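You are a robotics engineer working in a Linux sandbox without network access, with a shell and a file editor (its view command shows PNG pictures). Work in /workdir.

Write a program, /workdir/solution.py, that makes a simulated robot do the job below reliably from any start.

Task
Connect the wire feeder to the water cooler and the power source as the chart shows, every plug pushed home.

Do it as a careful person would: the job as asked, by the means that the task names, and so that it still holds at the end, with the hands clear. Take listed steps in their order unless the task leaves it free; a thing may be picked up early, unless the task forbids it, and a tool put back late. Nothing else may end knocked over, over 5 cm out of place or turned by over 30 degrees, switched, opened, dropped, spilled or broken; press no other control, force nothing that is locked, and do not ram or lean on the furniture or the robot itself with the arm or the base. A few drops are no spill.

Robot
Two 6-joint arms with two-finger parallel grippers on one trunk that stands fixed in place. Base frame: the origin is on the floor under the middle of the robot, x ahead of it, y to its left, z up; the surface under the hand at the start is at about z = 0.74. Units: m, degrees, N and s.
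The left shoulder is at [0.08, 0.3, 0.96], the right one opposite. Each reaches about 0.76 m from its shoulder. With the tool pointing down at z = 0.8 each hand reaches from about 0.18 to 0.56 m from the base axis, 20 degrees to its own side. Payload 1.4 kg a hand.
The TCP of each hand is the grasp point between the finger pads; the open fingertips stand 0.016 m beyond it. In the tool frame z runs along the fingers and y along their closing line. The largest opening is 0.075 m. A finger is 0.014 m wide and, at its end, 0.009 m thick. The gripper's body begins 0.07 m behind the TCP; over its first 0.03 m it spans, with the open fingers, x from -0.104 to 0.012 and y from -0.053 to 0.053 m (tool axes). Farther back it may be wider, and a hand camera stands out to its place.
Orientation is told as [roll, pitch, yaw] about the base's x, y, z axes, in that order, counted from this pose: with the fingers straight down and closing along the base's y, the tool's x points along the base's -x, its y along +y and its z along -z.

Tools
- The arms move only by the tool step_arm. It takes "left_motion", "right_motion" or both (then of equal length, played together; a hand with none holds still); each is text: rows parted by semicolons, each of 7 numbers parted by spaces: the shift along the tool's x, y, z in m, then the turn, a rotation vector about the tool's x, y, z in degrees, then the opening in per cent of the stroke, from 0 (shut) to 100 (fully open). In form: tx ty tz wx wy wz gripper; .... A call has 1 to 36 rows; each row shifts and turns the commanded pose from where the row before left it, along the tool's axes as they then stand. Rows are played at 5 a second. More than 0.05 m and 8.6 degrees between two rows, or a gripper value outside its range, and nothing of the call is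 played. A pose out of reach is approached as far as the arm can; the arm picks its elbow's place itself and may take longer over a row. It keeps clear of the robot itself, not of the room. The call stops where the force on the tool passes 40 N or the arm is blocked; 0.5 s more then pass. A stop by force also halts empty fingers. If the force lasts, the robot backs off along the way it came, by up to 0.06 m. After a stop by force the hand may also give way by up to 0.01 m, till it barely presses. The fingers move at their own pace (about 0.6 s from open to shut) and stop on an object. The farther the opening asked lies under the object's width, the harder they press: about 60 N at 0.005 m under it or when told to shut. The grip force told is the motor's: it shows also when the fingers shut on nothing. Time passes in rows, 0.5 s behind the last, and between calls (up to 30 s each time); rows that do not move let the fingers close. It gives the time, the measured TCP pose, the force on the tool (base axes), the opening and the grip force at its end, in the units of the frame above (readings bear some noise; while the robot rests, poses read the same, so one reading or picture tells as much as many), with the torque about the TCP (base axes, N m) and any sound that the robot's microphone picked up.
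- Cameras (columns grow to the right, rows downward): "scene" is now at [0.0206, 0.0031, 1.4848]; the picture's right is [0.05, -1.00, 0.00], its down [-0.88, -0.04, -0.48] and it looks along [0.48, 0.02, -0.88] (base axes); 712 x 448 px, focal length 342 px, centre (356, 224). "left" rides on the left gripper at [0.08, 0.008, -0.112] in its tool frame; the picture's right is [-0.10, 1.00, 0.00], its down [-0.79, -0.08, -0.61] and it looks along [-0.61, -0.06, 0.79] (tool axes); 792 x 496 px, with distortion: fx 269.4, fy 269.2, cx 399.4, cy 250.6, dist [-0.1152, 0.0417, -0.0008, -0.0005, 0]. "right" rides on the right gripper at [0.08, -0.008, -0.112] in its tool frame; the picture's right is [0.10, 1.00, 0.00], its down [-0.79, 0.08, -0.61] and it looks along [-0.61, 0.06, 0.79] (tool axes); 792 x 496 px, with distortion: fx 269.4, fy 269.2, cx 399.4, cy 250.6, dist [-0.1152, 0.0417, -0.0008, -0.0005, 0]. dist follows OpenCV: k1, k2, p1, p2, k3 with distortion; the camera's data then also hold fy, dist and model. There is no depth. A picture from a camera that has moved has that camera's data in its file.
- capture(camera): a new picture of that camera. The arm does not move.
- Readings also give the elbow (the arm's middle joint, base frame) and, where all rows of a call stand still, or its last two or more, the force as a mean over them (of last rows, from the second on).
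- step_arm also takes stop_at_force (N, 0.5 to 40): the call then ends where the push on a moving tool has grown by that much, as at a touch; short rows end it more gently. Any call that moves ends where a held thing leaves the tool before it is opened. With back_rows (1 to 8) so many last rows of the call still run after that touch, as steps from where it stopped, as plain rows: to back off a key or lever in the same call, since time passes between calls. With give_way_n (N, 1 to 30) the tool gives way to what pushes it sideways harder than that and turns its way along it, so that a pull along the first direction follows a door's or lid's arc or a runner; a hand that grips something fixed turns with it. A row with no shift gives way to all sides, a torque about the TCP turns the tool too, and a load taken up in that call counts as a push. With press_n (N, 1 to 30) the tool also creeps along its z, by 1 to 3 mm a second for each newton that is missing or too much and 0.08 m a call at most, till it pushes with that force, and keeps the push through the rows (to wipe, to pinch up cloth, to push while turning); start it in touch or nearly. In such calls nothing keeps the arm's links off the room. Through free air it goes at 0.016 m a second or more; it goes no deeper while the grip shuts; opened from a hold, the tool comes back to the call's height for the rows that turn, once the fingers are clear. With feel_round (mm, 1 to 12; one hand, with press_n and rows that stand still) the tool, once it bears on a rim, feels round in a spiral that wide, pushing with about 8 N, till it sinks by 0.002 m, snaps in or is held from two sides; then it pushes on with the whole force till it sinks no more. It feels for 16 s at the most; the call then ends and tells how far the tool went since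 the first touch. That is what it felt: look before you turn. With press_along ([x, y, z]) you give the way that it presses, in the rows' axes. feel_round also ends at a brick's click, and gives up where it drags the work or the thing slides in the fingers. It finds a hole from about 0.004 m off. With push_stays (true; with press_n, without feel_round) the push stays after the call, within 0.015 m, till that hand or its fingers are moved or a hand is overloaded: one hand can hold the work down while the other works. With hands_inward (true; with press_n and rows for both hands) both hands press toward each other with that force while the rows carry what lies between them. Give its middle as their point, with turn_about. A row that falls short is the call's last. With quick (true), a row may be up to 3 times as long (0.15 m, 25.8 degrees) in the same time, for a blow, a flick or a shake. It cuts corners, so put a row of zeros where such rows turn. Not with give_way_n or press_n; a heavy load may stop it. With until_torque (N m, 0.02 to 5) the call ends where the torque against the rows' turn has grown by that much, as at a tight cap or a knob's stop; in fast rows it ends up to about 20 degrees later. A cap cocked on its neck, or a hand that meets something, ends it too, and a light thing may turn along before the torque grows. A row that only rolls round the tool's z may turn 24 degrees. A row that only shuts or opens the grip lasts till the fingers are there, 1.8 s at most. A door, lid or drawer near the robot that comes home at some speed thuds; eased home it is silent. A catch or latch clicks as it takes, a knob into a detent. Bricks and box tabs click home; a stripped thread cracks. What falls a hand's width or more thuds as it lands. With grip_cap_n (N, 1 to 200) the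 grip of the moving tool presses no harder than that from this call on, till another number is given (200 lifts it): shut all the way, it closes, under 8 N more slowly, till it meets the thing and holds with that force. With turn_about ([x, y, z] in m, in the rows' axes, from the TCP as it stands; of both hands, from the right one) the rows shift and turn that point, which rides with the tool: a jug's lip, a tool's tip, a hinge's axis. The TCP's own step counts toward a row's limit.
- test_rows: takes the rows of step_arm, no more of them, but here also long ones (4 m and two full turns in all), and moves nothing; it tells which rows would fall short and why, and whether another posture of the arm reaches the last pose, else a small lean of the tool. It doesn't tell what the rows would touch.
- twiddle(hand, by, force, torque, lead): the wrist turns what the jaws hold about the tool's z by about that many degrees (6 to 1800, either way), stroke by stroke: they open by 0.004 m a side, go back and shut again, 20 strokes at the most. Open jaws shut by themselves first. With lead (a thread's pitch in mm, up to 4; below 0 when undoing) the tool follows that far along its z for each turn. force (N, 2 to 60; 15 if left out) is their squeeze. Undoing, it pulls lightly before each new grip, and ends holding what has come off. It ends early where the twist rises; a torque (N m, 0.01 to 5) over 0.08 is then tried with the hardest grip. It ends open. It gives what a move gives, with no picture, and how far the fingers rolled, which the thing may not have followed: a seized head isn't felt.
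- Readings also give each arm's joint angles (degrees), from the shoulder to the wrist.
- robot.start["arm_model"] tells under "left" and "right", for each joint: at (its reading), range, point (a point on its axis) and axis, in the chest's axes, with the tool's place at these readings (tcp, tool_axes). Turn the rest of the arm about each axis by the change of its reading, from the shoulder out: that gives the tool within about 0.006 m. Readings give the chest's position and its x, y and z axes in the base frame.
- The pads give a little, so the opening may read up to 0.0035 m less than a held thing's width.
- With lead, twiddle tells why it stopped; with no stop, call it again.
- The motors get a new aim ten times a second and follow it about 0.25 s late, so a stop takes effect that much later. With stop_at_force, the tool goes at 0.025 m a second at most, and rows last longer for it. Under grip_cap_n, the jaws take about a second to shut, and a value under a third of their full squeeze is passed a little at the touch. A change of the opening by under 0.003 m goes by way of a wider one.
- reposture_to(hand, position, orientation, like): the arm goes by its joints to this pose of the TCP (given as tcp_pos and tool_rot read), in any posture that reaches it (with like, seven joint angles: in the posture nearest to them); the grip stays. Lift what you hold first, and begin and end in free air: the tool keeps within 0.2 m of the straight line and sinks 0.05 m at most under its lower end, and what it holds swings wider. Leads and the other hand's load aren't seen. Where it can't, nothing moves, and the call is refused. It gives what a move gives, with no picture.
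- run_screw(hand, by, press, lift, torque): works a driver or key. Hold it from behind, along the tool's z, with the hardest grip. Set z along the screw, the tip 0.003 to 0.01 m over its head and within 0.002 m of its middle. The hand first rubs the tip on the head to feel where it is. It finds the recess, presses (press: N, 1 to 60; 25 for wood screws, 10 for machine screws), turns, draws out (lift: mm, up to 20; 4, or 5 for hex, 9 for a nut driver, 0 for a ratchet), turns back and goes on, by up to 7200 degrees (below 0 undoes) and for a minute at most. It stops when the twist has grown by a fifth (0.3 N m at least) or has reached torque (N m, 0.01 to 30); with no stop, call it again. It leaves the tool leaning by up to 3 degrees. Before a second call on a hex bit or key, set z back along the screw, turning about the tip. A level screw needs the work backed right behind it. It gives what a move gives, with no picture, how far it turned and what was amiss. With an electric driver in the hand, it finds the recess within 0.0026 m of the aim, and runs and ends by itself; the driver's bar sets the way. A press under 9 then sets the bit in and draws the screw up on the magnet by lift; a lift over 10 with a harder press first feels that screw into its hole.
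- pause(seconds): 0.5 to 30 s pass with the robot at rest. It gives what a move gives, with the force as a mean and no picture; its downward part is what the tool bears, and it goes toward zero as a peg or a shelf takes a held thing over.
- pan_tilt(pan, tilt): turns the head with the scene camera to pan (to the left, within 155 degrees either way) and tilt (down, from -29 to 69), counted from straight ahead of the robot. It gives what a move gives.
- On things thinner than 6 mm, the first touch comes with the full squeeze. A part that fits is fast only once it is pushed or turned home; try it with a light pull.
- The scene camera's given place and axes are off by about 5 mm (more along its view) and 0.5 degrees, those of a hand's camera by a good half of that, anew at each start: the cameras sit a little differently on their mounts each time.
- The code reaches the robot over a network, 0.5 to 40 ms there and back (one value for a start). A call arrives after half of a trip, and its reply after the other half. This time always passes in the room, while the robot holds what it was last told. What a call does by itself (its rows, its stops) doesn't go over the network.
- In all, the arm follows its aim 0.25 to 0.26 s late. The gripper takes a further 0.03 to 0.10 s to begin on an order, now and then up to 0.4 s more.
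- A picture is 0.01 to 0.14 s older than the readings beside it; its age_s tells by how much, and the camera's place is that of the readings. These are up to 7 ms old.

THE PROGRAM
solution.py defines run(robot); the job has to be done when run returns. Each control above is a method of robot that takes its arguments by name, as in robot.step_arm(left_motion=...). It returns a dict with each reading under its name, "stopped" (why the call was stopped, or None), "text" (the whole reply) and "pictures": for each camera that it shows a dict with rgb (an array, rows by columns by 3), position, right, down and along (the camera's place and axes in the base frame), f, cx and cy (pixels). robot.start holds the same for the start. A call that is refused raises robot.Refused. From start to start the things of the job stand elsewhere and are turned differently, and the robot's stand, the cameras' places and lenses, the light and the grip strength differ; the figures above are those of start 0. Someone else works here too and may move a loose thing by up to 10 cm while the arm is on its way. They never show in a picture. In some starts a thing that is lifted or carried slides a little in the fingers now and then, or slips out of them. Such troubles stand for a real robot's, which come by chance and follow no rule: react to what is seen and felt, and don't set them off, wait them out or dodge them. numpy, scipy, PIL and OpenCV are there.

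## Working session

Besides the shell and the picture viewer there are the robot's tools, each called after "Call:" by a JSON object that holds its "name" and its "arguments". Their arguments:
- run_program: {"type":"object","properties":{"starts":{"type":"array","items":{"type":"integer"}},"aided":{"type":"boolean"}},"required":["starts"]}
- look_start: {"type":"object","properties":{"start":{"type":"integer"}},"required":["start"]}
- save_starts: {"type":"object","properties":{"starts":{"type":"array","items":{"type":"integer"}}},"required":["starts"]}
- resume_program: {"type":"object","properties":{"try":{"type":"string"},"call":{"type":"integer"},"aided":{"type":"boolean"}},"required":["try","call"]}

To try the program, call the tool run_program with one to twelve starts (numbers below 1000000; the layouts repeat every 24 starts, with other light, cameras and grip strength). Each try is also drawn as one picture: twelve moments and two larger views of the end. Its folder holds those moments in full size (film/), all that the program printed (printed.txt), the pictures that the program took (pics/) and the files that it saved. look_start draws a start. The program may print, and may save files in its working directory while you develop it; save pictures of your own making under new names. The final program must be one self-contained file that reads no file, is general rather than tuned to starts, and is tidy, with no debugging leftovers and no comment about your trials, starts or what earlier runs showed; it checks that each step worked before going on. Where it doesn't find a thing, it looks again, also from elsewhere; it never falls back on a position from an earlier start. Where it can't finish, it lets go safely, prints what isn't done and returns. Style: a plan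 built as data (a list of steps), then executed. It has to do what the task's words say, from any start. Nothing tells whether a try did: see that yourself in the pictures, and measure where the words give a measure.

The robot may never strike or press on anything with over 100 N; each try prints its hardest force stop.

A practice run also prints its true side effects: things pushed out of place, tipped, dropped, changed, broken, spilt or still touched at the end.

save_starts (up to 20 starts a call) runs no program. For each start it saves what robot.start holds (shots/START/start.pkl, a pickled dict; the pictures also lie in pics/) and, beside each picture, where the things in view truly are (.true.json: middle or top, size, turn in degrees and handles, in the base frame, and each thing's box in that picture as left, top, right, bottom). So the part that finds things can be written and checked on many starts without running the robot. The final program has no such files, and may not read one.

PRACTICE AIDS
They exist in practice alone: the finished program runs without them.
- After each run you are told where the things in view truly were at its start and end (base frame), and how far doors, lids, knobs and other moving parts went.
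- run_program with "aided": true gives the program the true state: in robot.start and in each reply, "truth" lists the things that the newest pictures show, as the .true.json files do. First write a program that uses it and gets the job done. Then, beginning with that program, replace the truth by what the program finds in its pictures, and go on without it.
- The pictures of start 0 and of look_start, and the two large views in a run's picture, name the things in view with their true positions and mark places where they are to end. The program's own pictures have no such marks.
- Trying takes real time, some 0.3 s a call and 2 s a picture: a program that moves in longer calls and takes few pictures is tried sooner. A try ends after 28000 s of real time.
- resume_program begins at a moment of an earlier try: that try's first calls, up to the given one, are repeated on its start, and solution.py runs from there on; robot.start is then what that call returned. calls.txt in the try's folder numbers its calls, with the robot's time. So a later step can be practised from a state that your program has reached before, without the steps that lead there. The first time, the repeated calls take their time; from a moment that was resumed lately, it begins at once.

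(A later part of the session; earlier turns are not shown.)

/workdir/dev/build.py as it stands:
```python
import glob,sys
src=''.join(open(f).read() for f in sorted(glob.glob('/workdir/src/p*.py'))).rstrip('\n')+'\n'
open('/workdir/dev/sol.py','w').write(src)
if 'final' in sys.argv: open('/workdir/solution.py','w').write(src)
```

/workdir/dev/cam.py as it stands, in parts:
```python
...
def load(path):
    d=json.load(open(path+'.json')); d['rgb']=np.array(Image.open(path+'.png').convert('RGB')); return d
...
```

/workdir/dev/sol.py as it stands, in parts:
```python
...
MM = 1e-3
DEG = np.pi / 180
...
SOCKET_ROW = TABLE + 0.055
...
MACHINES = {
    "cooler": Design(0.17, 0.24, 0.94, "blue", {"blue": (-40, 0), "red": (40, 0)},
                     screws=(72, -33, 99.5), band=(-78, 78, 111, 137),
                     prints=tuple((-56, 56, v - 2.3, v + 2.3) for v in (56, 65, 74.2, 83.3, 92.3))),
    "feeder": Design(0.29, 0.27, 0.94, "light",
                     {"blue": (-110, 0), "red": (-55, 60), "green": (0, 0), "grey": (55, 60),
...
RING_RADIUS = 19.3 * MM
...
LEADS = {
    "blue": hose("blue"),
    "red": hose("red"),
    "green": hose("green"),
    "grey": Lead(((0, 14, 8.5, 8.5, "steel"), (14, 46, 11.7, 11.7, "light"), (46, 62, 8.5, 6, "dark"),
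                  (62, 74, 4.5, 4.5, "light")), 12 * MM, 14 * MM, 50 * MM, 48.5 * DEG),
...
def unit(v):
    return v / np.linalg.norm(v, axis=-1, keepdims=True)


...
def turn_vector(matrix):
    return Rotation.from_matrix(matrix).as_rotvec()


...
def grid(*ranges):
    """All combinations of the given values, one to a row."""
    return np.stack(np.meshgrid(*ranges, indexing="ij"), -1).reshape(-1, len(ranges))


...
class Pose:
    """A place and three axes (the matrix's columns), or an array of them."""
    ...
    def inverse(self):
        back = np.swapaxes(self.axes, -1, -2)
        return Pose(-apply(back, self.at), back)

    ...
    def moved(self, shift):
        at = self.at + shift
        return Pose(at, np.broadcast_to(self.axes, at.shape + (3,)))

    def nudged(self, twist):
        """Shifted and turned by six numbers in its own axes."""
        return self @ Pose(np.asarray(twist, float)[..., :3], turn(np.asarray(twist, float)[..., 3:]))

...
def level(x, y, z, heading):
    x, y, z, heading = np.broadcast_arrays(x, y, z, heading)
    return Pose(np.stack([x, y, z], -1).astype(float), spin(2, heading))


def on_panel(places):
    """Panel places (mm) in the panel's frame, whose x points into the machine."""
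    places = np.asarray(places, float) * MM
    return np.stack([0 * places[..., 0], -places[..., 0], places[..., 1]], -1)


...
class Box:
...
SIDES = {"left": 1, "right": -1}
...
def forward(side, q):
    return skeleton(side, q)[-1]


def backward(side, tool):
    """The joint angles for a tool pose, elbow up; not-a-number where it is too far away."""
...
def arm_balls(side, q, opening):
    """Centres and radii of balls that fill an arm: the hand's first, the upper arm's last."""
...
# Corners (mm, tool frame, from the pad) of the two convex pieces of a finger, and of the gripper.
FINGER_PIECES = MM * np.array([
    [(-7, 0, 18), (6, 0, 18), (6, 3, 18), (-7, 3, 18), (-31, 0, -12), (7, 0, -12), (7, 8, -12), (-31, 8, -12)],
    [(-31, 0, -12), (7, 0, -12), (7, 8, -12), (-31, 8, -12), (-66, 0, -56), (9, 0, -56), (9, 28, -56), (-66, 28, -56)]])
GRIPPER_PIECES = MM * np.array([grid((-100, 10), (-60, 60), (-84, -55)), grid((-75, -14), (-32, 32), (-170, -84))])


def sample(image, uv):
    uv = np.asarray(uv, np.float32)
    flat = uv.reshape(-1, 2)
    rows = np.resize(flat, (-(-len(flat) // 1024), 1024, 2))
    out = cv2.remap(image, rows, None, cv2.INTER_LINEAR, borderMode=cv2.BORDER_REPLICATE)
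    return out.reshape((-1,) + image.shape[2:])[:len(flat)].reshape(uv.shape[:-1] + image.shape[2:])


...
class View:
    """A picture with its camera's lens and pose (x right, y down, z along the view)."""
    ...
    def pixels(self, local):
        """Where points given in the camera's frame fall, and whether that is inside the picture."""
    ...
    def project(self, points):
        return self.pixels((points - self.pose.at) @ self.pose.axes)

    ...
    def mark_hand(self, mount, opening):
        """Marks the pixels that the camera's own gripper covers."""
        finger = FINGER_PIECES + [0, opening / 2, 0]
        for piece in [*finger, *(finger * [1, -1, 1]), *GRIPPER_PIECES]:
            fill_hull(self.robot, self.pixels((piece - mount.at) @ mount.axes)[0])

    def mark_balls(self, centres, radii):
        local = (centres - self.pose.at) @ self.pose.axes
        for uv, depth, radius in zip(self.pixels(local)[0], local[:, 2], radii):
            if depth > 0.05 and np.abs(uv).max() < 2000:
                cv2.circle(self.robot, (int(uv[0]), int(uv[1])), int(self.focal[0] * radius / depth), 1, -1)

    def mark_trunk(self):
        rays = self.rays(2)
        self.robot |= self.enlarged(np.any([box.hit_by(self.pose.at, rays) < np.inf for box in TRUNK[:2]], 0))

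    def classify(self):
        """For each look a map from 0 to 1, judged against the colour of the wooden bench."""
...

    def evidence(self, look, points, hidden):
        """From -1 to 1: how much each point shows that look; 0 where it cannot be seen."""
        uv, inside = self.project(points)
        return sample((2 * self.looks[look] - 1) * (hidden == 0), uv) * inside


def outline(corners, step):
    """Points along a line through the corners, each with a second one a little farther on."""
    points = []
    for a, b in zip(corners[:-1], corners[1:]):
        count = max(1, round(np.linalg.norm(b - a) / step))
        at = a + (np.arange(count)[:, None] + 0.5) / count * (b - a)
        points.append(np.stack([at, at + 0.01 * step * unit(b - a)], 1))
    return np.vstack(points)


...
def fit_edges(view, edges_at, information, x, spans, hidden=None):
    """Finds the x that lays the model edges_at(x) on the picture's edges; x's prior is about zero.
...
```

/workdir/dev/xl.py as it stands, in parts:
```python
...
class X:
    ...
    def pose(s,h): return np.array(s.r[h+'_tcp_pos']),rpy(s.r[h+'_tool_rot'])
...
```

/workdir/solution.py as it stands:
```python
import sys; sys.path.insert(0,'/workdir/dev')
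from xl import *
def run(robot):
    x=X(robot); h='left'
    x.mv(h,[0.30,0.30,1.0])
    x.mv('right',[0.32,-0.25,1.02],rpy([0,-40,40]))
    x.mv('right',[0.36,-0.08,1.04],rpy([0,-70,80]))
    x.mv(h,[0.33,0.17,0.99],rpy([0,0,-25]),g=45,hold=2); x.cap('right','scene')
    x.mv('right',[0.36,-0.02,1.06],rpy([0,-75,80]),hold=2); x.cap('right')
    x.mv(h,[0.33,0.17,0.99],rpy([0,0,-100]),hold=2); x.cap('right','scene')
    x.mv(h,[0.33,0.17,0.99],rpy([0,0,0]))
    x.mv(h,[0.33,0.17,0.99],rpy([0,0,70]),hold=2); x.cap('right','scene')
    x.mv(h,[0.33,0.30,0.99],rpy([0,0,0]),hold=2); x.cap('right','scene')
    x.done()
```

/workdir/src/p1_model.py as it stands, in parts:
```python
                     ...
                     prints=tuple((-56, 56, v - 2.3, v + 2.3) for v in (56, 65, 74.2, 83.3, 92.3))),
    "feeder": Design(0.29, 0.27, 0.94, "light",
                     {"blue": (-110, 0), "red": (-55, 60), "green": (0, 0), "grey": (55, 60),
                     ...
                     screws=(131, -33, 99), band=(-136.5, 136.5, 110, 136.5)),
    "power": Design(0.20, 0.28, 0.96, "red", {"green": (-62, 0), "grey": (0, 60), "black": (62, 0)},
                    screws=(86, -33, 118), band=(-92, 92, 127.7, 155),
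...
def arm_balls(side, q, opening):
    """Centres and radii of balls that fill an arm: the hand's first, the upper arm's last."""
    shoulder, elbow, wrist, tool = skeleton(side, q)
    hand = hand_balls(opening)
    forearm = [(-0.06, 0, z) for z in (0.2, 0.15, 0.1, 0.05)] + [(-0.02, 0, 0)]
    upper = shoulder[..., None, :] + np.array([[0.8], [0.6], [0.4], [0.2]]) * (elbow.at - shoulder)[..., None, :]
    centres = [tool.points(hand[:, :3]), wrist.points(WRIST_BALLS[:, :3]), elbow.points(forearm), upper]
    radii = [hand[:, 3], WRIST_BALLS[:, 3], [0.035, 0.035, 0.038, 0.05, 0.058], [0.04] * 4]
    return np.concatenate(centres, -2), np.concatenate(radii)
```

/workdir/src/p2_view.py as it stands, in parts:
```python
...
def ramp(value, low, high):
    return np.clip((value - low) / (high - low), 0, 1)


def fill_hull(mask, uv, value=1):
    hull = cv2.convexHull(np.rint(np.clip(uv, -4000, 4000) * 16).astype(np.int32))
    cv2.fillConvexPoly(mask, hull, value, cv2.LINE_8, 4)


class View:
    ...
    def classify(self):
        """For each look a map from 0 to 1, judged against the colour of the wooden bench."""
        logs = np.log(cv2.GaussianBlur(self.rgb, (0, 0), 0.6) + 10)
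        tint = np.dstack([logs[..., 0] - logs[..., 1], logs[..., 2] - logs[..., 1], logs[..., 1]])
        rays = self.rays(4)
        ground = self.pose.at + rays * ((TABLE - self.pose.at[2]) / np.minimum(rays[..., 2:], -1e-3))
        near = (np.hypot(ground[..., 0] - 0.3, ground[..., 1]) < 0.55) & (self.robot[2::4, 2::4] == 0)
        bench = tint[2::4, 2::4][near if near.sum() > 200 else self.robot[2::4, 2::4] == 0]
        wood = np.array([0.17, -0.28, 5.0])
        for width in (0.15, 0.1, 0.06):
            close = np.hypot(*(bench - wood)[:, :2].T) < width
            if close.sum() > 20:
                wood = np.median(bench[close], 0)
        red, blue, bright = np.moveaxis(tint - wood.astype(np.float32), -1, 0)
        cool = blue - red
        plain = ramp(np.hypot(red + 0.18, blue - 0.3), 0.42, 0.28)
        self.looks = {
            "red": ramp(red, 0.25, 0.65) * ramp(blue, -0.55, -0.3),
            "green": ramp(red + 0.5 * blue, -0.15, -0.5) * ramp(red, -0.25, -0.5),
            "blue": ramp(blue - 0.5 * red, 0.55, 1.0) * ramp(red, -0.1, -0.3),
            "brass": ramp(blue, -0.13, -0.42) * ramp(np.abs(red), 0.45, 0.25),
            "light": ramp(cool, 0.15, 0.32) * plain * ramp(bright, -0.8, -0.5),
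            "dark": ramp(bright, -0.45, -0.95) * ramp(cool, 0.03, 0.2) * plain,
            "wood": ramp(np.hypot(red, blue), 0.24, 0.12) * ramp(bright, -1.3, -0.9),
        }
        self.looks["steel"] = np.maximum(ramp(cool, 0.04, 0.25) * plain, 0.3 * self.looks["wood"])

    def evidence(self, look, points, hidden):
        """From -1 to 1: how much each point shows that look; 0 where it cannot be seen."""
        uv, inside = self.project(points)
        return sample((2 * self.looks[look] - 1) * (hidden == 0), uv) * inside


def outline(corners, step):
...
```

View /workdir/dev/g.png

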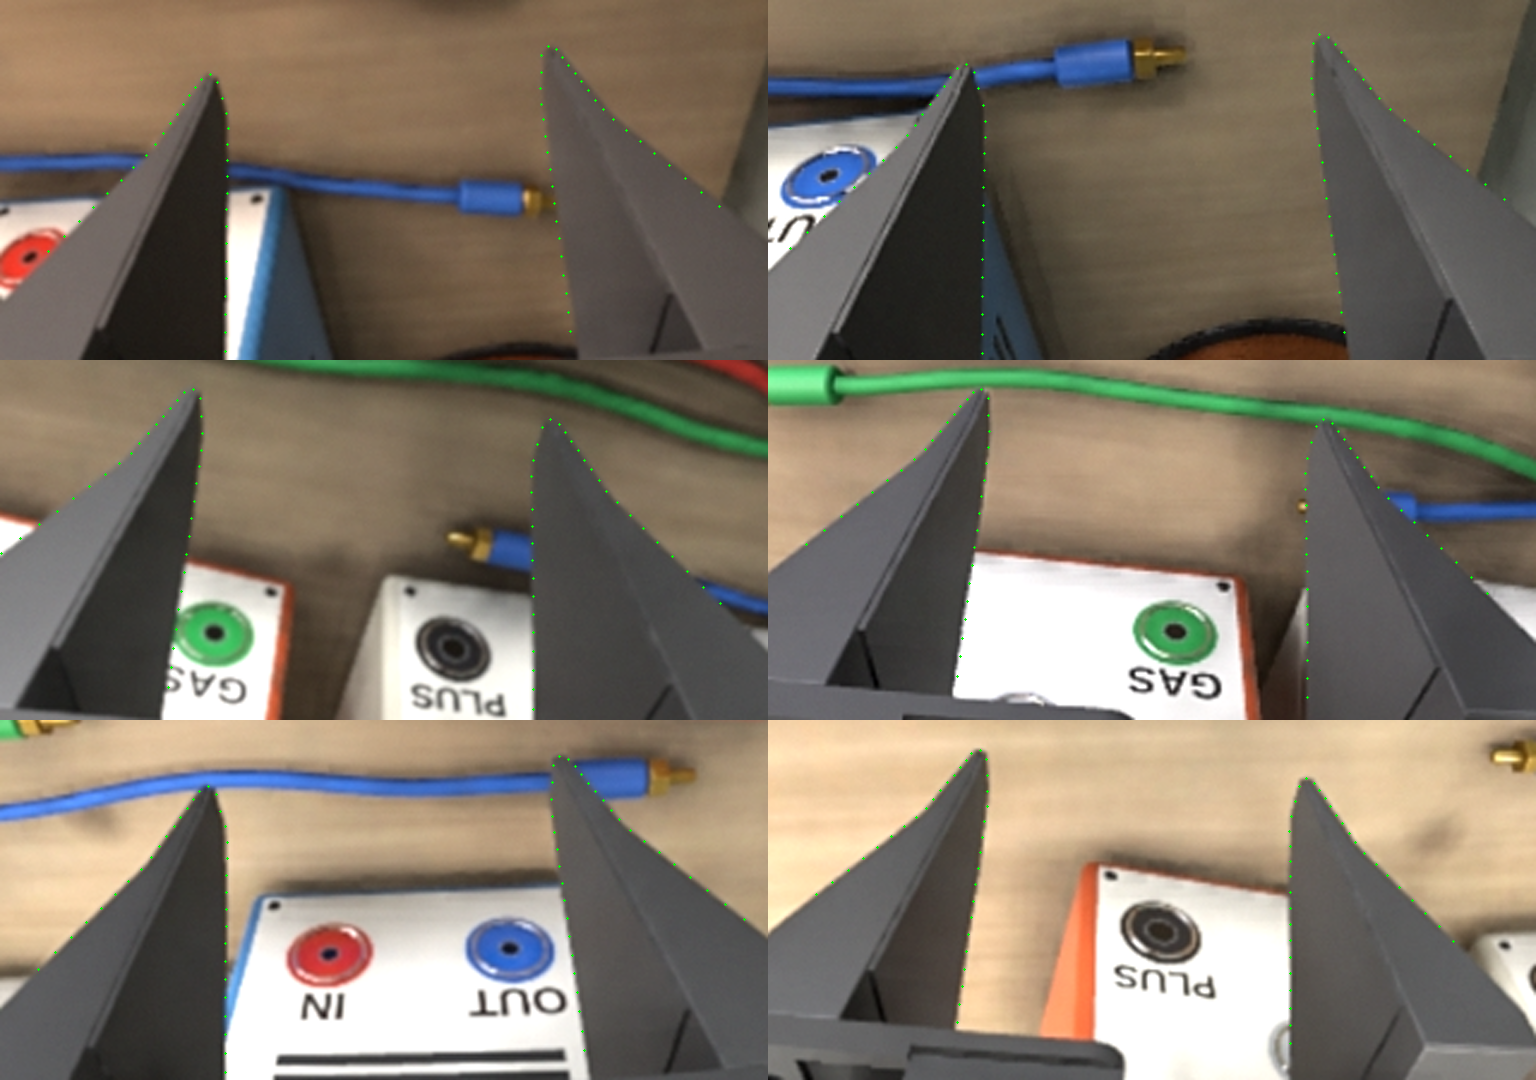

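```bash
cd /workdir && python3 - <<'E'
s=open('src/p2_view.py').read()
a=s.index('FINGER_PIECES = '); b=s.index('GRIPPER_PIECES = ')
s=s[:a]+'''FINGER_PIECES = MM * np.array([
    [(-7, 0, 14), (6, 0, 15), (6, 3, 15), (-7, 3, 14), (-26, 0, -14), (7, 0, -14), (7, 7, -14), (-26, 7, -14)],
    [(-26, 0, -14), (7, 0, -14), (7, 7, -14), (-26, 7, -14), (-55, 0, -56), (9, 0, -56), (9, 26, -56), (-55, 26, -56)]])
'''+s[b:]
s=s.replace('''def sample(image''','''FINGER_OUTLINE = MM * np.array([(-38.5, 0, -32), (-7, 0, 13.8), (6, 0, 14.6), (6, 2.7, 14.6), (7, 6.9, -13.6),
                                (7.5, 18.2, -42)])
RANDOM = np.random.default_rng(0)


def sample(image''').replace('-84))])\n\n\nFINGER_OUT','-84))])\nFINGER_OUT')
a=s.index('    def evidence('); b=s.index('def outline(')
s=s[:a]+'''    def evidence(self, look, hidden):
        """A map from -1 to 1 of how much each pixel has that look; 0 where it is hidden."""
        return np.where(hidden, np.float32(0), 2 * self.looks[look] - 1)


def climb(score, starts, spread, rounds=7, keep=12, brood=25):
    """Searches for the highest score, from many starts and then ever closer round the best."""
    crowd = np.atleast_2d(starts)
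    for shrink in 0.65 ** np.arange(rounds):
        best = crowd[np.argsort(-score(crowd))[:keep]]
        young = np.repeat(best, brood * keep // len(best), 0)
        crowd = np.vstack([best, young + shrink * RANDOM.normal(size=young.shape) * spread])
    marks = score(crowd)
    return crowd[np.argmax(marks)], marks.max()


'''+s[b:]
open('src/p2_view.py','w').write(s)
E
cat > src/p3_calib.py <<'E'
# ------------------------------------------------------------------------------ machines and calibration


def panel_edges(design):
    """The dark-to-bright edges on a front panel, as pairs of points in the panel's frame."""
    def circle(u, v, radius, count):
        angle = 2 * np.pi * (np.arange(count)[:, None] + [0, 0.01]) / count
        return on_panel(np.stack([u + radius * np.cos(angle), v + radius * np.sin(angle)], -1))

    def line(*corners):
        return outline(on_panel(corners), 8 * MM)

    across, low, high = design.screws
    edges = [circle(u, v, RING_RADIUS / MM, 24) for u, v in design.sockets.values()]
    edges += [circle(u, v, 3.3, 8) for u in (-across, across) for v in (low, high)]
    edges += [line((a, c), (b, c), (b, d), (a, d), (a, c)) for a, b, c, d in design.prints]
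    a, b, c, _ = design.band
    edges.append(line((a, c), (b, c)))
    if design.paint != "light":
        edges.append(line((a, c), (b, c), (b, -39), (a, -39), (a, c))[round((b - a) / 8):])
    return np.vstack(edges)


def panel_probes(design, from_above):
    """Points on a machine, in its panel's frame, by the look that they have."""
    probes = {look: [] for look in ("blue", "red", "green", "dark", "light")}
    for colour, place in design.sockets.items():
        if colour != "grey":
            probes[LEADS[colour].look] += list(on_panel(place + grid((-9, 9), (-9, 9))))
    a, b, c, d = design.band
    probes["dark"] += list(on_panel(grid(np.linspace(a + 6, b - 6, 6), [c + 3, d - 3])))
    probes["light"] += list(on_panel(grid(np.linspace(a + 15, b - 15, 5), [-29])))
    probes["light"] += list(on_panel(grid([a + 8, b - 8], [30, 70])))
    if from_above:
        half = design.width / 2 - 0.02
        probes[design.paint] += list(grid((0.02, 0.08, 0.14), (-half, half), [design.top - SOCKET_ROW]))
    return {look: np.array(points) for look, points in probes.items() if points}


EDGES = {name: panel_edges(design) for name, design in MACHINES.items()}


def machine_match(view, name, evidence, panels):
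    """How much the picture looks like a machine with its panel at these poses in the camera's frame."""
    total = 0
    for look, points in panel_probes(MACHINES[name], view.camera == "scene").items():
        uv, inside = view.pixels(panels.points(points))
        total = total + (sample(evidence[look], uv) * inside).sum(-1)
    return total


class Calibration:
    """A Kalman filter for the machines' places and for the errors of the cameras and the joints."""

    SLOTS = {"cooler": slice(0, 3), "feeder": slice(3, 6), "power": slice(6, 9), "scene": slice(9, 15),
             "left": slice(15, 24), "right": slice(24, 33)}
    MACHINE_SPREAD = [0.02, 0.02, 5 * DEG]
    SCENE_SPREAD = [0.004, 0.004, 0.008, 0.6 * DEG, 0.6 * DEG, 0.6 * DEG]
    ARM_SPREAD = [1.2 * DEG, 1.2 * DEG, 1.5 * DEG, 5 * DEG, 2.5 * DEG, 2.5 * DEG, 0.003, 0.003, 0.003]
    PICTURE_SPREAD = [0.0012] * 3 + [0.35 * DEG] * 3
    MOUNT_SPREAD = np.array([0.003, 0.003, 0.005, 0.2 * DEG, 0.2 * DEG, 0.2 * DEG])

    def __init__(self, mounts):
        self.told_mount, self.mount = dict(mounts), dict(mounts)
        self.state = np.zeros(33)
        self.covariance = np.diag(np.square(self.MACHINE_SPREAD * 3 + self.SCENE_SPREAD + self.ARM_SPREAD * 2))

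    def panel(self, name, state=None):
        x, y, heading = (self.state if state is None else state)[self.SLOTS[name]]
        return level(x, y, SOCKET_ROW, heading)

    def socket(self, name, colour):
        """The socket's mouth; x points into it."""
        return self.panel(name) @ Pose(on_panel(MACHINES[name].sockets[colour]), np.eye(3))

    def true_tool(self, side, read, state=None):
        error = (self.state if state is None else state)[self.SLOTS[side]]
        return forward(side, backward(side, read) + error[:6]).moved(error[6:])

    def joints(self, side, tool):
        return backward(side, tool.moved(-self.state[self.SLOTS[side]][6:]))

    def read_joints(self, side, q):
        return q - self.state[self.SLOTS[side]][:6]

    def tool(self, side, q):
        return forward(side, q).moved(self.state[self.SLOTS[side]][6:])

    def balls(self, side, q, opening):
        centres, radii = arm_balls(side, q, opening)
        return centres + self.state[self.SLOTS[side]][6:], radii

    def camera(self, view, state=None):
        side = view.camera
        if side == "scene":
            return view.read.nudged((self.state if state is None else state)[self.SLOTS[side]])
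        return self.true_tool(side, view.read @ self.told_mount[side].inverse(), state) @ self.mount[side]

    def fit_mount(self, view, opening):
        """Finds where a hand's camera really sits from the outline of its open fingers."""
        finger = outline(FINGER_OUTLINE + [0, opening / 2, 0], 3.5 * MM)
        edges = np.vstack([finger[:, ::-1], finger * [1, -1, 1]])
        told = self.told_mount[view.camera]

        def edges_at(x):
            mount = told.nudged(x)
            return (edges - mount.at) @ mount.axes

        fits = [fit_edges(view, edges_at, np.diag(self.MOUNT_SPREAD ** -2), np.r_[x, y, 0, 0, 0, 0], (8, 6, 4, 3, 2))
                for x, y in grid((-0.002, 0.002), (-0.002, 0.002))]
        x, _, matched, _ = max(fits, key=lambda fit: fit[2])
        if matched > 0.6 * len(edges):
            self.mount[view.camera] = told.nudged(x)
        return matched > 0.6 * len(edges)

    def find_machines(self, view):
        """Looks for the feeder all over the head camera's picture, then for a machine at each side of it."""
        evidence = {look: view.evidence(look, view.robot) for look in view.looks}
        into_camera = view.pose.inverse()

        def find(name, starts):
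            def score(x):
                return machine_match(view, name, evidence, into_camera @ level(x[:, 0], x[:, 1], SOCKET_ROW, x[:, 2]))
            self.state[self.SLOTS[name]], match = climb(score, starts, [0.008, 0.008, 3 * DEG])
            return match

        matches = [find("feeder", grid(np.arange(0.2, 0.75, 0.012), np.arange(-0.55, 0.55, 0.015),
                                       np.arange(-60, 61, 8) * DEG))]
        feeder = self.panel("feeder")
        for name, way in (("cooler", 1), ("power", -1)):
            apart = (MACHINES["feeder"].width + MACHINES[name].width) / 2
            near = grid(np.arange(-0.1, 0.1, 0.008), way * (apart + np.arange(0, 0.16, 0.008)),
                        np.arange(-20, 21, 4) * DEG)
            places = feeder.points(near * [1, 1, 0])
            matches.append(find(name, np.column_stack([places[:, :2], near[:, 2] + feeder.heading])))
        return min(matches) > 6

    def update(self, view, hidden, wide=False):
        """Fits the panels in a picture. On success the picture's pose and the calibration are corrected."""
        spread = np.array(self.PICTURE_SPREAD) * (0.3 if view.camera == "scene" else 1)
        prior = np.diag(np.r_[np.zeros(33), spread ** 2])
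        prior[:33, :33] = self.covariance
        view.pose = self.camera(view)
        shown = {}
        for name, edges in EDGES.items():
            panel = self.panel(name)
            facing = unit(panel.points(edges[:, 0]) - view.pose.at) @ panel.ahead > 0.2
            shown[name] = edges[facing & (view.project(panel.points(edges[:, 0]))[1] | wide)]
        if sum(len(edges) for edges in shown.values()) < 40:
            return False

        def camera_at(x):
            return self.camera(view, self.state + x[:33]).nudged(x[33:])

        def edges_at(x):
            back = camera_at(x).inverse()
            return np.vstack([(back @ self.panel(name, self.state + x[:33])).points(edges)
                              for name, edges in shown.items()])

        start = self.rough_fit(view, camera_at, prior) if wide else np.zeros(39)
        spans = (4, 3, 3, 2, 2) if view.camera == "scene" else (10, 8, 6, 4, 3, 2, 2)
        x, information, matched, visible = fit_edges(view, edges_at, np.linalg.inv(prior), start, spans, hidden)
        if matched < max(30, 0.4 * visible) or x @ np.linalg.solve(prior, x) > 60:
            return False
        view.pose = camera_at(x)
        self.state = self.state + x[:33]
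        self.covariance = np.linalg.inv(information)[:33, :33] + np.diag([0.0003 ** 2] * 33)
        return True

    def rough_fit(self, view, camera_at, prior):
        """A first guess for update from the panels' colours, while the joints' errors are still unknown."""
        back = view.pose.inverse()
        changes = [back @ camera_at(1e-5 * e) for e in np.eye(39)]
        slope = np.array([np.r_[change.at, turn_vector(change.axes)] for change in changes]).T / 1e-5
        root = np.linalg.cholesky(slope @ prior @ slope.T)
        evidence = {look: view.evidence(look, view.robot) for look in view.looks}

        def score(x):
            cameras = view.pose.nudged(x @ root.T).inverse()
            return (sum(machine_match(view, name, evidence, cameras @ self.panel(name)) for name in MACHINES)
                    - 0.3 * (x ** 2).sum(1))

        best, _ = climb(score, 1.3 * RANDOM.normal(size=(3000, 6)), 0.35, rounds=9, brood=40)
        return prior @ slope.T @ np.linalg.solve(root.T, best)

    def machine_boxes(self):
        boxes = []
        for name, design in MACHINES.items():
            panel, half, top = self.panel(name), design.width / 2, design.top - SOCKET_ROW
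            boxes.append(Box(panel, (0, -half, -0.1), (design.depth, half, top)))
            boxes.append(Box(panel, (0.04, -0.015, top), (design.depth - 0.04, 0.015, top + 0.045)))
            for knob in on_panel(design.knobs) if design.knobs else ():
                boxes.append(Box(panel, knob - [0.022, 0.017, 0.017], knob + [0, 0.017, 0.017]))
        return boxes


E
python3 dev/build.py; cat > dev/c1.py <<'E'
import sys,time,json; sys.path.insert(0,'/workdir/dev')
from sol import *; import pickle; from xl import rpy
from PIL import Image
def setup(n):
    s=pickle.load(open(f'/workdir/shots/{n}/start.pkl','rb'))
    T={h:Pose(np.array(s[h+'_tcp_pos']),rpy(s[h+'_tool_rot'])) for h in SIDES}
    V={k:View(k,p) for k,p in s['pictures'].items()}
    C=Calibration({h:T[h].inverse()@V[h].read for h in SIDES})
    v=V['scene']; v.mark_trunk()
    for h in SIDES: v.mark_balls(*arm_balls(h,backward(h,T[h]),0.075))
    v.classify(); ok=C.find_machines(v); ok2=C.update(v,v.robot)
    return s,T,V,C,ok,ok2
def truth(n,cam='scene'):
    T=json.load(open(f'/workdir/shots/{n}/pics/000_{cam}.true.json')); return T.get('things',T) if isinstance(T,dict) else T
def overlay(v,C,sc=1):
    im=np.clip(v.rgb*np.where(v.robot,0.6,1)[...,None]+v.robot[...,None]*np.array([50,0,50]),0,255).astype(np.uint8)
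    im=cv2.resize(im,None,fx=sc,fy=sc,interpolation=cv2.INTER_CUBIC)
    for m in MACHINES:
        uv,ok=v.project(C.panel(m).points(EDGES[m][:,0]))
        for p in ((uv[ok]+.5)*sc).astype(int): im[p[1],p[0]]=(0,255,0)
    return im
if __name__=='__main__':
    ims=[];out={}
    for n in range(24):
        t=time.time(); s,T,V,C,ok,ok2=setup(n); err=[]
        for th in truth(n):
            for m,k in(('cooler','water cooler'),('feeder','wire feeder'),('power','power source')):
                if th['name']==k:
                    a=(th['yaw']+90)*DEG; p=np.array(th['centre'][:2])-th['size'][1]/2*np.array([np.cos(a),np.sin(a)])
                    err.append((m,th['size'][:2],np.round((C.panel(m).at[:2]-p)*1e3),round((C.panel(m).heading-a)/DEG,1)))
        res=[]
        for h in SIDES:
            v=V[h]; m=C.fit_mount(v,0.075); v.mark_hand(C.mount[h],0.075); v.pose=C.camera(v); v.classify(); res.append((m,C.update(v,v.robot,True)))
        print(n,ok,ok2,res,np.round(time.time()-t,1),err,np.round(C.state[15:21]/DEG,1),np.round(C.state[24:30]/DEG,1))
        ims.append([overlay(V[k],C) for k in('scene','left','right')]); out[n]=C
    pickle.dump((ims,out),open('/workdir/dev/c1.pkl','wb'))
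E
python3 dev/c1.py
```

```text
0 False False [(True, False), (True, False)] 2.7 [('cooler', [0.17, 0.24], array([-39., 419.]), np.float64(59.3))] [0. 0. 0. 0. 0. 0.] [0. 0. 0. 0. 0. 0.]
1 False False [(True, False), (True, False)] 2.9 [('cooler', [0.17, 0.24], array([-54., 458.]), np.float64(69.2))] [0. 0. 0. 0. 0. 0.] [0. 0. 0. 0. 0. 0.]
2 False False [(False, False), (False, False)] 2.7 [('cooler', [0.17, 0.24], array([300., 752.]), np.float64(14.9))] [0. 0. 0. 0. 0. 0.] [0. 0. 0. 0. 0. 0.]
3 False False [(True, False), (True, False)] 2.8 [('cooler', [0.17, 0.24], array([-107.,  477.]), np.float64(49.5))] [0. 0. 0. 0. 0. 0.] [0. 0. 0. 0. 0. 0.]
4 False False [(True, False), (True, False)] 2.9 [('cooler', [0.17, 0.24], array([328., 555.]), np.float64(-1.9))] [0. 0. 0. 0. 0. 0.] [0. 0. 0. 0. 0. 0.]
5 False False [(True, False), (True, False)] 2.8 [('cooler', [0.17, 0.24], array([ 12., 480.]), np.float64(40.1))] [0. 0. 0. 0. 0. 0.] [0. 0. 0. 0. 0. 0.]
6 False False [(True, False), (True, False)] 2.5 [('cooler', [0.17, 0.24], array([-91., 354.]), np.float64(64.9))] [0. 0. 0. 0. 0. 0.] [0. 0. 0. 0. 0. 0.]
7 False False [(True, False), (True, False)] 3.3 [('cooler', [0.17, 0.24], array([-65., 399.]), np.float64(9.8))] [0. 0. 0. 0. 0. 0.] [0. 0. 0. 0. 0. 0.]
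8 False False [(True, False), (True, False)] 3.4 [('cooler', [0.17, 0.24], array([129., 623.]), np.float64(34.8))] [0. 0. 0. 0. 0. 0.] [0. 0. 0. 0. 0. 0.]
9 False False [(True, False), (True, False)] 3.4 [('cooler', [0.17, 0.24], array([-105.,  469.]), np.float64(51.1))] [0. 0. 0. 0. 0. 0.] [0. 0. 0. 0. 0. 0.]
10 False False [(True, False), (True, False)] 2.9 [('cooler', [0.17, 0.24], array([116., 716.]), np.float64(22.7))] [0. 0. 0. 0. 0. 0.] [0. 0. 0. 0. 0. 0.]
11 False False [(True, False), (False, False)] 3.5 [('cooler', [0.17, 0.24], array([295., 590.]), np.float64(7.7))] [0. 0. 0. 0. 0. 0.] [0. 0. 0. 0. 0. 0.]
12 False False [(True, False), (True, False)] 1.4 [('cooler', [0.17, 0.24], array([   41., -1052.]), np.float64(42.6)), ('feeder', [0.29, 0.27], array([ 143., -892.]), np.float64(16.3))] [0. 0. 0. 0. 0. 0.] [0. 0. 0. 0. 0. 0.]
13 False False [(True, False), (True, False)] 2.0 [('cooler', [0.17, 0.24], array([201., 418.]), np.float64(-83.2))] [0. 0. 0. 0. 0. 0.] [0. 0. 0. 0. 0. 0.]
14 False False [(True, False), (True, False)] 3.3 [('cooler', [0.17, 0.24], array([ -2., 415.]), np.float64(56.9))] [0. 0. 0. 0. 0. 0.] [0. 0. 0. 0. 0. 0.]
15 False False [(True, False), (True, False)] 2.8 [('power', [0.2, 0.314], array([167., 564.]), np.float64(-17.4))] [0. 0. 0. 0. 0. 0.] [0. 0. 0. 0. 0. 0.]
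16 False False [(True, False), (True, False)] 2.8 [('cooler', [0.17, 0.24], array([  9., 623.]), np.float64(37.4))] [0. 0. 0. 0. 0. 0.] [0. 0. 0. 0. 0. 0.]
17 False False [(True, False), (True, False)] 3.0 [('power', [0.2, 0.314], array([145., 670.]), np.float64(38.2))] [0. 0. 0. 0. 0. 0.] [0. 0. 0. 0. 0. 0.]
18 False False [(True, False), (True, False)] 3.1 [('cooler', [0.17, 0.24], array([-42., 488.]), np.float64(77.6))] [0. 0. 0. 0. 0. 0.] [0. 0. 0. 0. 0. 0.]
19 False False [(True, False), (True, False)] 3.4 [('power', [0.2, 0.314], array([309., 511.]), np.float64(72.9))] [0. 0. 0. 0. 0. 0.] [0. 0. 0. 0. 0. 0.]
20 False False [(True, False), (True, False)] 3.5 [('cooler', [0.17, 0.24], array([-63., 556.]), np.float64(-21.6))] [0. 0. 0. 0. 0. 0.] [0. 0. 0. 0. 0. 0.]
21 False False [(True, False), (False, False)] 3.3 [('cooler', [0.17, 0.24], array([329., 557.]), np.float64(-4.4))] [0. 0. 0. 0. 0. 0.] [0. 0. 0. 0. 0. 0.]
22 False False [(True, False), (True, False)] 3.1 [('cooler', [0.17, 0.24], array([-51., 400.]), np.float64(58.3))] [0. 0. 0. 0. 0. 0.] [0. 0. 0. 0. 0. 0.]
23 False False [(False, False), (False, False)] 3.0 [('cooler', [0.17, 0.24], array([183., 669.]), np.float64(22.7))] [0. 0. 0. 0. 0. 0.] [0. 0. 0. 0. 0. 0.]
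```

```bash
cd /workdir && cat >> dev/c1.py <<'E'
def lookmap(v):
    col=dict(red=(255,0,0),green=(0,200,0),blue=(0,80,255),brass=(255,220,0),light=(255,255,255),dark=(160,0,200),wood=(90,60,30))
    im=sum(v.looks[k][...,None]*np.array(c,np.float32) for k,c in col.items())
    im[v.robot>0]*=0.4
    return np.clip(im,0,255).astype(np.uint8)
E
python3 - <<'E'
import sys; sys.path.insert(0,'/workdir/dev')
from c1 import *
ims=[]
for n in(1,2,7):
    s,T,V,C,ok,ok2=setup(n); v=V['scene']; ims.append(np.hstack([overlay(v,C),lookmap(v)]))
Image.fromarray(np.vstack(ims)).save('/workdir/dev/g.png')
E
```

```text
(no output)
```

View /workdir/dev/g.png

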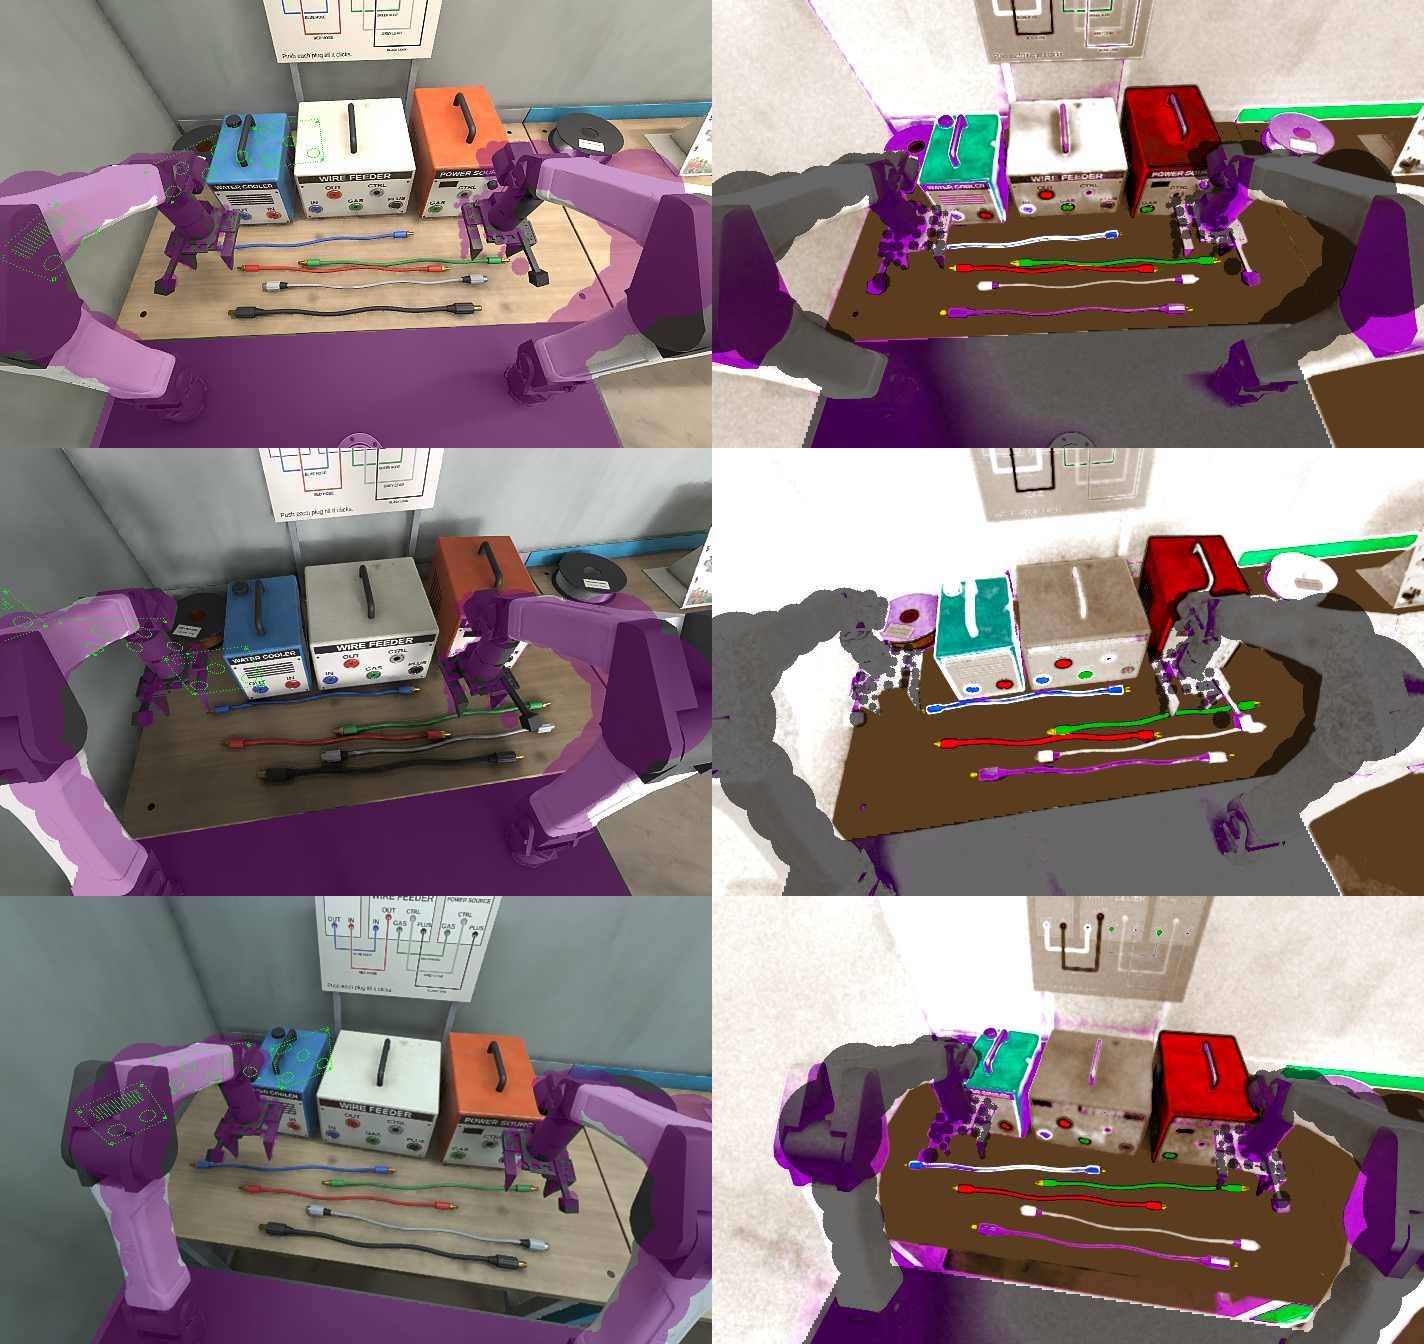

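```bash
cd /workdir && python3 - <<'E'
s=open('src/p2_view.py').read()
a=s.index('        red, blue, bright = np.moveaxis'); b=s.index('    def evidence(')
s=s[:a]+'''        red, blue, bright = np.moveaxis(tint - wood.astype(np.float32), -1, 0)
        woody = ramp(np.hypot(red, blue), 0.22, 0.1)
        reach = self.focal[0] * (0.025 if self.camera == "scene" else 0.06)
        bright = bright - smooth(bright * woody ** 4, reach) / (smooth(woody ** 4, reach) + 0.01)
        cool = blue - red
        plain = ramp(np.hypot(red + 0.16, blue - 0.28), 0.36, 0.24)
        self.looks = {
            "red": ramp(red, 0.2, 0.6) * ramp(blue, -0.55, -0.3),
            "green": ramp(red + 0.5 * blue, -0.15, -0.5) * ramp(red, -0.25, -0.5) * ramp(blue, 0.55, 0.35),
            "blue": ramp(blue - 0.5 * red, 0.55, 1.0) * ramp(red, -0.1, -0.3),
            "brass": ramp(blue, -0.13, -0.42) * ramp(np.abs(red), 0.45, 0.25),
            "light": ramp(cool, 0.12, 0.3) * plain * ramp(bright, -0.45, -0.2),
            "dark": ramp(bright, -0.2, -0.55) * ramp(cool, 0.05, 0.22) * plain,
            "wood": woody * ramp(bright, -0.9, -0.55),
        }
        self.looks["steel"] = np.maximum(ramp(cool, 0.04, 0.25) * plain, 0.3 * self.looks["wood"])
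        contrast = self.shade - smooth(self.shade, reach)
        self.looks.update(paper=ramp(contrast, -0.05, 0.2), ink=ramp(contrast, -0.05, -0.4))

'''+s[b:]
s=s.replace('''def fill_hull(''','''def smooth(image, reach):
    small = cv2.resize(image, None, fx=0.25, fy=0.25, interpolation=cv2.INTER_AREA)
    return cv2.resize(cv2.GaussianBlur(small, (0, 0), reach / 4), image.shape[::-1])


def fill_hull(''')
s=s.replace('''    def evidence(self, look, hidden):
        """A map from -1 to 1 of how much each pixel has that look; 0 where it is hidden."""
        return np.where(hidden, np.float32(0), 2 * self.looks[look] - 1)''','''    def evidence(self, hidden, doubt):
        """For each look, a map that is positive where a pixel has it and 0 where it is hidden."""
        return {look: np.where(hidden, np.float32(0), share - doubt) for look, share in self.looks.items()}''')
open('src/p2_view.py','w').write(s)
s=open('src/p3_calib.py').read()
s=s.replace('("blue", "red", "green", "dark", "light")}','("blue", "red", "green", "ink", "paper")}').replace('probes[LEADS[colour].look]','probes[colour if colour != "black" else "ink"]').replace('probes["dark"]','probes["ink"]').replace('probes["light"]','probes["paper"]')
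s=s.replace('if from_above:','if from_above and design.paint:').replace('if design.paint != "light":','if design.paint:')
s=s.replace('{look: view.evidence(look, view.robot) for look in view.looks}','view.evidence(view.robot, 0.2)')
open('src/p3_calib.py','w').write(s)
s=open('src/p1_model.py').read()
s=s.replace('0.94, "light",','0.94, "",').replace('0.20, 0.28, 0.96','0.20, 0.30, 0.96').replace('0.05, 0.058]','0.055, 0.068]')
open('src/p1_model.py','w').write(s)
E
python3 dev/build.py; python3 dev/c1.py | sed 's/np.float64//g; s/array//g'
```

```text
0 True True [(True, True), (True, True)] 2.6 [('cooler', [0.17, 0.24], ([3., 5.]), (-0.4))] [-1.2 -0.  -0.  -0.6 -2.1 -0. ] [ 1.4 -0.5  0.7 -3.   2.9 -5. ]
1 True True [(True, True), (True, True)] 2.6 [('cooler', [0.17, 0.24], ([ 2., -8.]), (-0.8))] [ 0.9  0.1  0.  -3.4  1.2 -1.2] [-0.2 -1.9  1.  -5.2 -0.3  2.4]
2 True True [(False, True), (False, True)] 2.1 [('cooler', [0.17, 0.24], ([-1., -3.]), (0.1))] [ 0.1  0.9 -0.   0.2  1.7  2.1] [-1.3 -0.3  0.8 -2.6  0.4  5.7]
3 True True [(True, True), (True, True)] 2.0 [('cooler', [0.17, 0.24], ([-0.,  6.]), (-0.0))] [-0.7  0.1  0.2 -1.1  0.7  2.3] [-0.8  0.1  0.3 -0.2  0.9  3.1]
4 True True [(True, True), (True, True)] 2.3 [('cooler', [0.17, 0.24], ([ 6., 10.]), (-0.3))] [-0.7  0.1  0.1 -0.7 -0.4  0.2] [-0.1  1.1 -0.5  1.2 -0.7 -4.8]
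5 True True [(True, True), (True, True)] 2.2 [('cooler', [0.17, 0.24], ([-4., -2.]), (0.1))] [-0.7  0.5 -0.1 -0.1 -0.5  1.7] [-0.3 -1.   0.7 -1.6  0.2  2.8]
6 True True [(True, True), (True, True)] 2.1 [('cooler', [0.17, 0.24], ([-8., -3.]), (-0.0))] [ 0.2 -1.7  1.4 -3.6 -0.1 -1.5] [ 1.1  1.  -0.4  1.9  2.7 -0.1]
7 True True [(True, True), (True, True)] 2.0 [('cooler', [0.17, 0.24], ([-4., -1.]), (-0.9))] [-0.5  0.   0.2 -0.9 -1.3  1.9] [-0.2 -0.5  0.6 -2.4 -1.6 -2.4]
8 True True [(True, True), (True, True)] 2.1 [('cooler', [0.17, 0.24], ([ 10., -17.]), (-1.3))] [ 0.9  0.4 -0.3 -1.1 -0.5  0.4] [ 0.1  0.1  0.1 -0.9 -1.4  2.9]
9 True True [(True, True), (True, True)] 2.3 [('cooler', [0.17, 0.24], ([ 0., -7.]), (-0.7))] [ 1.2 -0.1  0.3 -1.   1.7 -2. ] [-0.   0.5  0.4 -0.4  0.8  2.1]
10 True True [(True, True), (True, True)] 2.4 [('cooler', [0.17, 0.24], ([ 4., -2.]), (-0.1))] [ 0.  -0.8  0.6 -4.9  1.1  1.4] [ 0.8 -0.1  0.2 -3.3  1.1 -2.6]
11 True True [(True, True), (False, True)] 2.3 [('cooler', [0.17, 0.24], ([-4., -2.]), (-0.3))] [-0.3  1.  -0.3  2.8 -0.6  0.8] [-0.2  0.3  1.  -1.6  2.6  2.8]
12 True True [(True, True), (True, True)] 2.2 [('cooler', [0.17, 0.24], ([2., 6.]), (0.1)), ('feeder', [0.29, 0.27], ([5., 7.]), (0.4))] [ 1.1  1.6 -0.3  6.6 -1.8  4. ] [-0.2  0.4  0.3 -2.   1.3 -1.5]
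13 True True [(True, True), (True, True)] 2.1 [('cooler', [0.17, 0.24], ([-1., -3.]), (-0.6))] [-0.3 -0.1  0.3 -1.4  0.6  4.6] [ 1.  -0.1  0.4 -1.7  0.2 -5.8]
14 True True [(True, True), (True, True)] 2.1 [('cooler', [0.17, 0.24], ([-2.,  5.]), (0.1))] [-0.3 -0.7  0.8 -2.1  0.  -1.1] [-0.   0.4  0.1  0.1  1.2  1. ]
15 True True [(True, True), (True, True)] 2.3 [('power', [0.2, 0.314], ([10.,  3.]), (-0.2))] [-0.4  0.5 -0.2  0.8 -1.7 -1.4] [-1.  -0.8  0.8 -2.2 -1.2  4.8]
16 True True [(True, True), (True, True)] 3.2 [('cooler', [0.17, 0.24], ([3., 3.]), (-0.0))] [ 0.8 -0.   0.1 -0.6  2.  -1.1] [-0.1  0.2 -0.  -1.6 -1.7 -3.2]
17 True True [(True, True), (True, True)] 2.6 [('power', [0.2, 0.314], ([17.,  1.]), (0.0))] [ 0.7 -0.3  0.9 -2.   1.  -2.4] [-0.7  0.8 -0.5  1.5 -1.6 -0.8]
18 True True [(True, True), (True, True)] 2.1 [('cooler', [0.17, 0.24], ([5., 5.]), (0.4))] [ 0.3  0.4  0.3 -0.9  1.8 -0.2] [-0.6  0.7  0.2 -1.6 -0.4  1.1]
19 False True [(True, True), (True, True)] 2.1 [('power', [0.2, 0.314], ([8., 1.]), (-0.3))] [ 0.3  1.1 -0.2  1.5  0.6 -0.4] [-0.7 -0.6  0.8 -1.2 -0.8  0.1]
20 True True [(True, True), (True, True)] 2.1 [('cooler', [0.17, 0.24], ([-9., -4.]), (-0.4))] [ 1.5 -0.2  0.8 -0.1  1.1 -2.7] [ 0.3  0.8  0.   1.2 -0.5 -2.1]
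21 True True [(True, True), (False, True)] 2.1 [('cooler', [0.17, 0.24], ([0., 7.]), (0.1))] [ 0.9 -0.1  0.5 -1.2  2.9 -1. ] [-1.2  0.7 -0.3  0.3 -2.4  0. ]
22 True True [(True, True), (True, True)] 2.2 [('cooler', [0.17, 0.24], ([ 0., -2.]), (-1.3))] [-1.1 -0.2  0.5 -0.4 -4.1  0.7] [ 0.4  1.  -0.2  1.9 -1.4 -0.4]
23 True True [(False, True), (False, True)] 2.3 [('cooler', [0.17, 0.24], ([-3., -1.]), (0.1))] [ 0.   0.   0.5 -1.9 -1.1  0.3] [-0.4 -0.2  0.3 -3.3 -0.1  1.2]
```

```bash
cd /workdir && python3 - <<'E'
import sys; sys.path.insert(0,'/workdir/dev')
from c1 import *
ims,out=pickle.load(open('/workdir/dev/c1.pkl','rb'))
g=[]
for n in(19,12):
    g.append(np.hstack([cv2.resize(ims[n][0],(792,496)),ims[n][1]]))
g.append(np.hstack([ims[19][2],ims[2][2]]))
Image.fromarray(np.vstack(g)).save('/workdir/dev/g.png')
for n,C in out.items():
    F=C.panel('feeder'); print(n,np.round(F.at[:2],3),round(F.heading/DEG,1),[ (np.round((F.inverse()@C.panel(m)).at[:2],3).tolist(),round((F.inverse()@C.panel(m)).heading/DEG)) for m in('cooler','power')])
E
```

```text
0 [0.506 0.051] 1.7 [([-0.055, 0.254], -1), ([-0.051, -0.275], -17)]
1 [ 0.517 -0.014] 1.0 [([-0.014, 0.264], -1), ([-0.021, -0.278], 0)]
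2 [ 0.479 -0.116] -0.7 [([-0.002, 0.246], 2), ([0.086, -0.243], 17)]
3 [ 0.468 -0.009] 1.7 [([0.03, 0.261], -2), ([0.043, -0.265], -21)]
4 [ 0.539 -0.072] 0.6 [([0.005, 0.274], -1), ([-0.008, -0.279], -12)]
5 [ 0.49  -0.064] 0.0 [([-0.004, 0.253], -1), ([0.008, -0.264], -16)]
6 [0.528 0.075] 1.9 [([-0.045, 0.262], -1), ([-0.056, -0.259], -8)]
7 [0.545 0.036] -2.4 [([0.006, 0.261], -1), ([0.0, -0.283], 5)]
8 [0.525 0.023] -0.0 [([0.019, 0.251], 3), ([0.045, -0.282], -7)]
9 [ 0.488 -0.015] 2.5 [([0.014, 0.262], -3), ([-0.0, -0.276], -16)]
10 [ 0.534 -0.07 ] -0.6 [([0.018, 0.269], 0), ([0.034, -0.279], -3)]
11 [ 0.534 -0.063] 3.3 [([0.012, 0.264], -3), ([-0.022, -0.264], -6)]
12 [0.434 0.354] 46.0 [([0.008, 0.25], 1), ([0.013, -0.278], -8)]
13 [0.541 0.029] -3.9 [([-0.029, 0.247], 5), ([-0.02, -0.28], -1)]
14 [0.451 0.029] 1.1 [([0.006, 0.26], -1), ([-0.003, -0.279], 1)]
15 [ 0.535 -0.067] -0.2 [([0.021, 0.26], -1), ([-0.007, -0.278], 3)]
16 [ 0.536 -0.064] 2.5 [([0.021, 0.255], -2), ([0.005, -0.265], -4)]
17 [ 0.487 -0.017] -3.0 [([-0.016, 0.244], 6), ([0.057, -0.276], -13)]
18 [ 0.493 -0.061] 0.3 [([-0.001, 0.265], 0), ([-0.008, -0.289], -4)]
19 [0.513 0.091] 1.7 [([-0.03, 0.253], -1), ([-0.011, -0.28], -2)]
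20 [ 0.483 -0.066] 0.3 [([-0.003, 0.246], 2), ([0.004, -0.269], -12)]
21 [ 0.535 -0.058] -1.6 [([-0.018, 0.247], 1), ([0.018, -0.275], -1)]
22 [0.468 0.038] -5.2 [([-0.058, 0.247], 3), ([0.001, -0.287], 1)]
23 [ 0.554 -0.103] -3.8 [([-0.026, 0.25], 4), ([0.019, -0.277], -3)]
```

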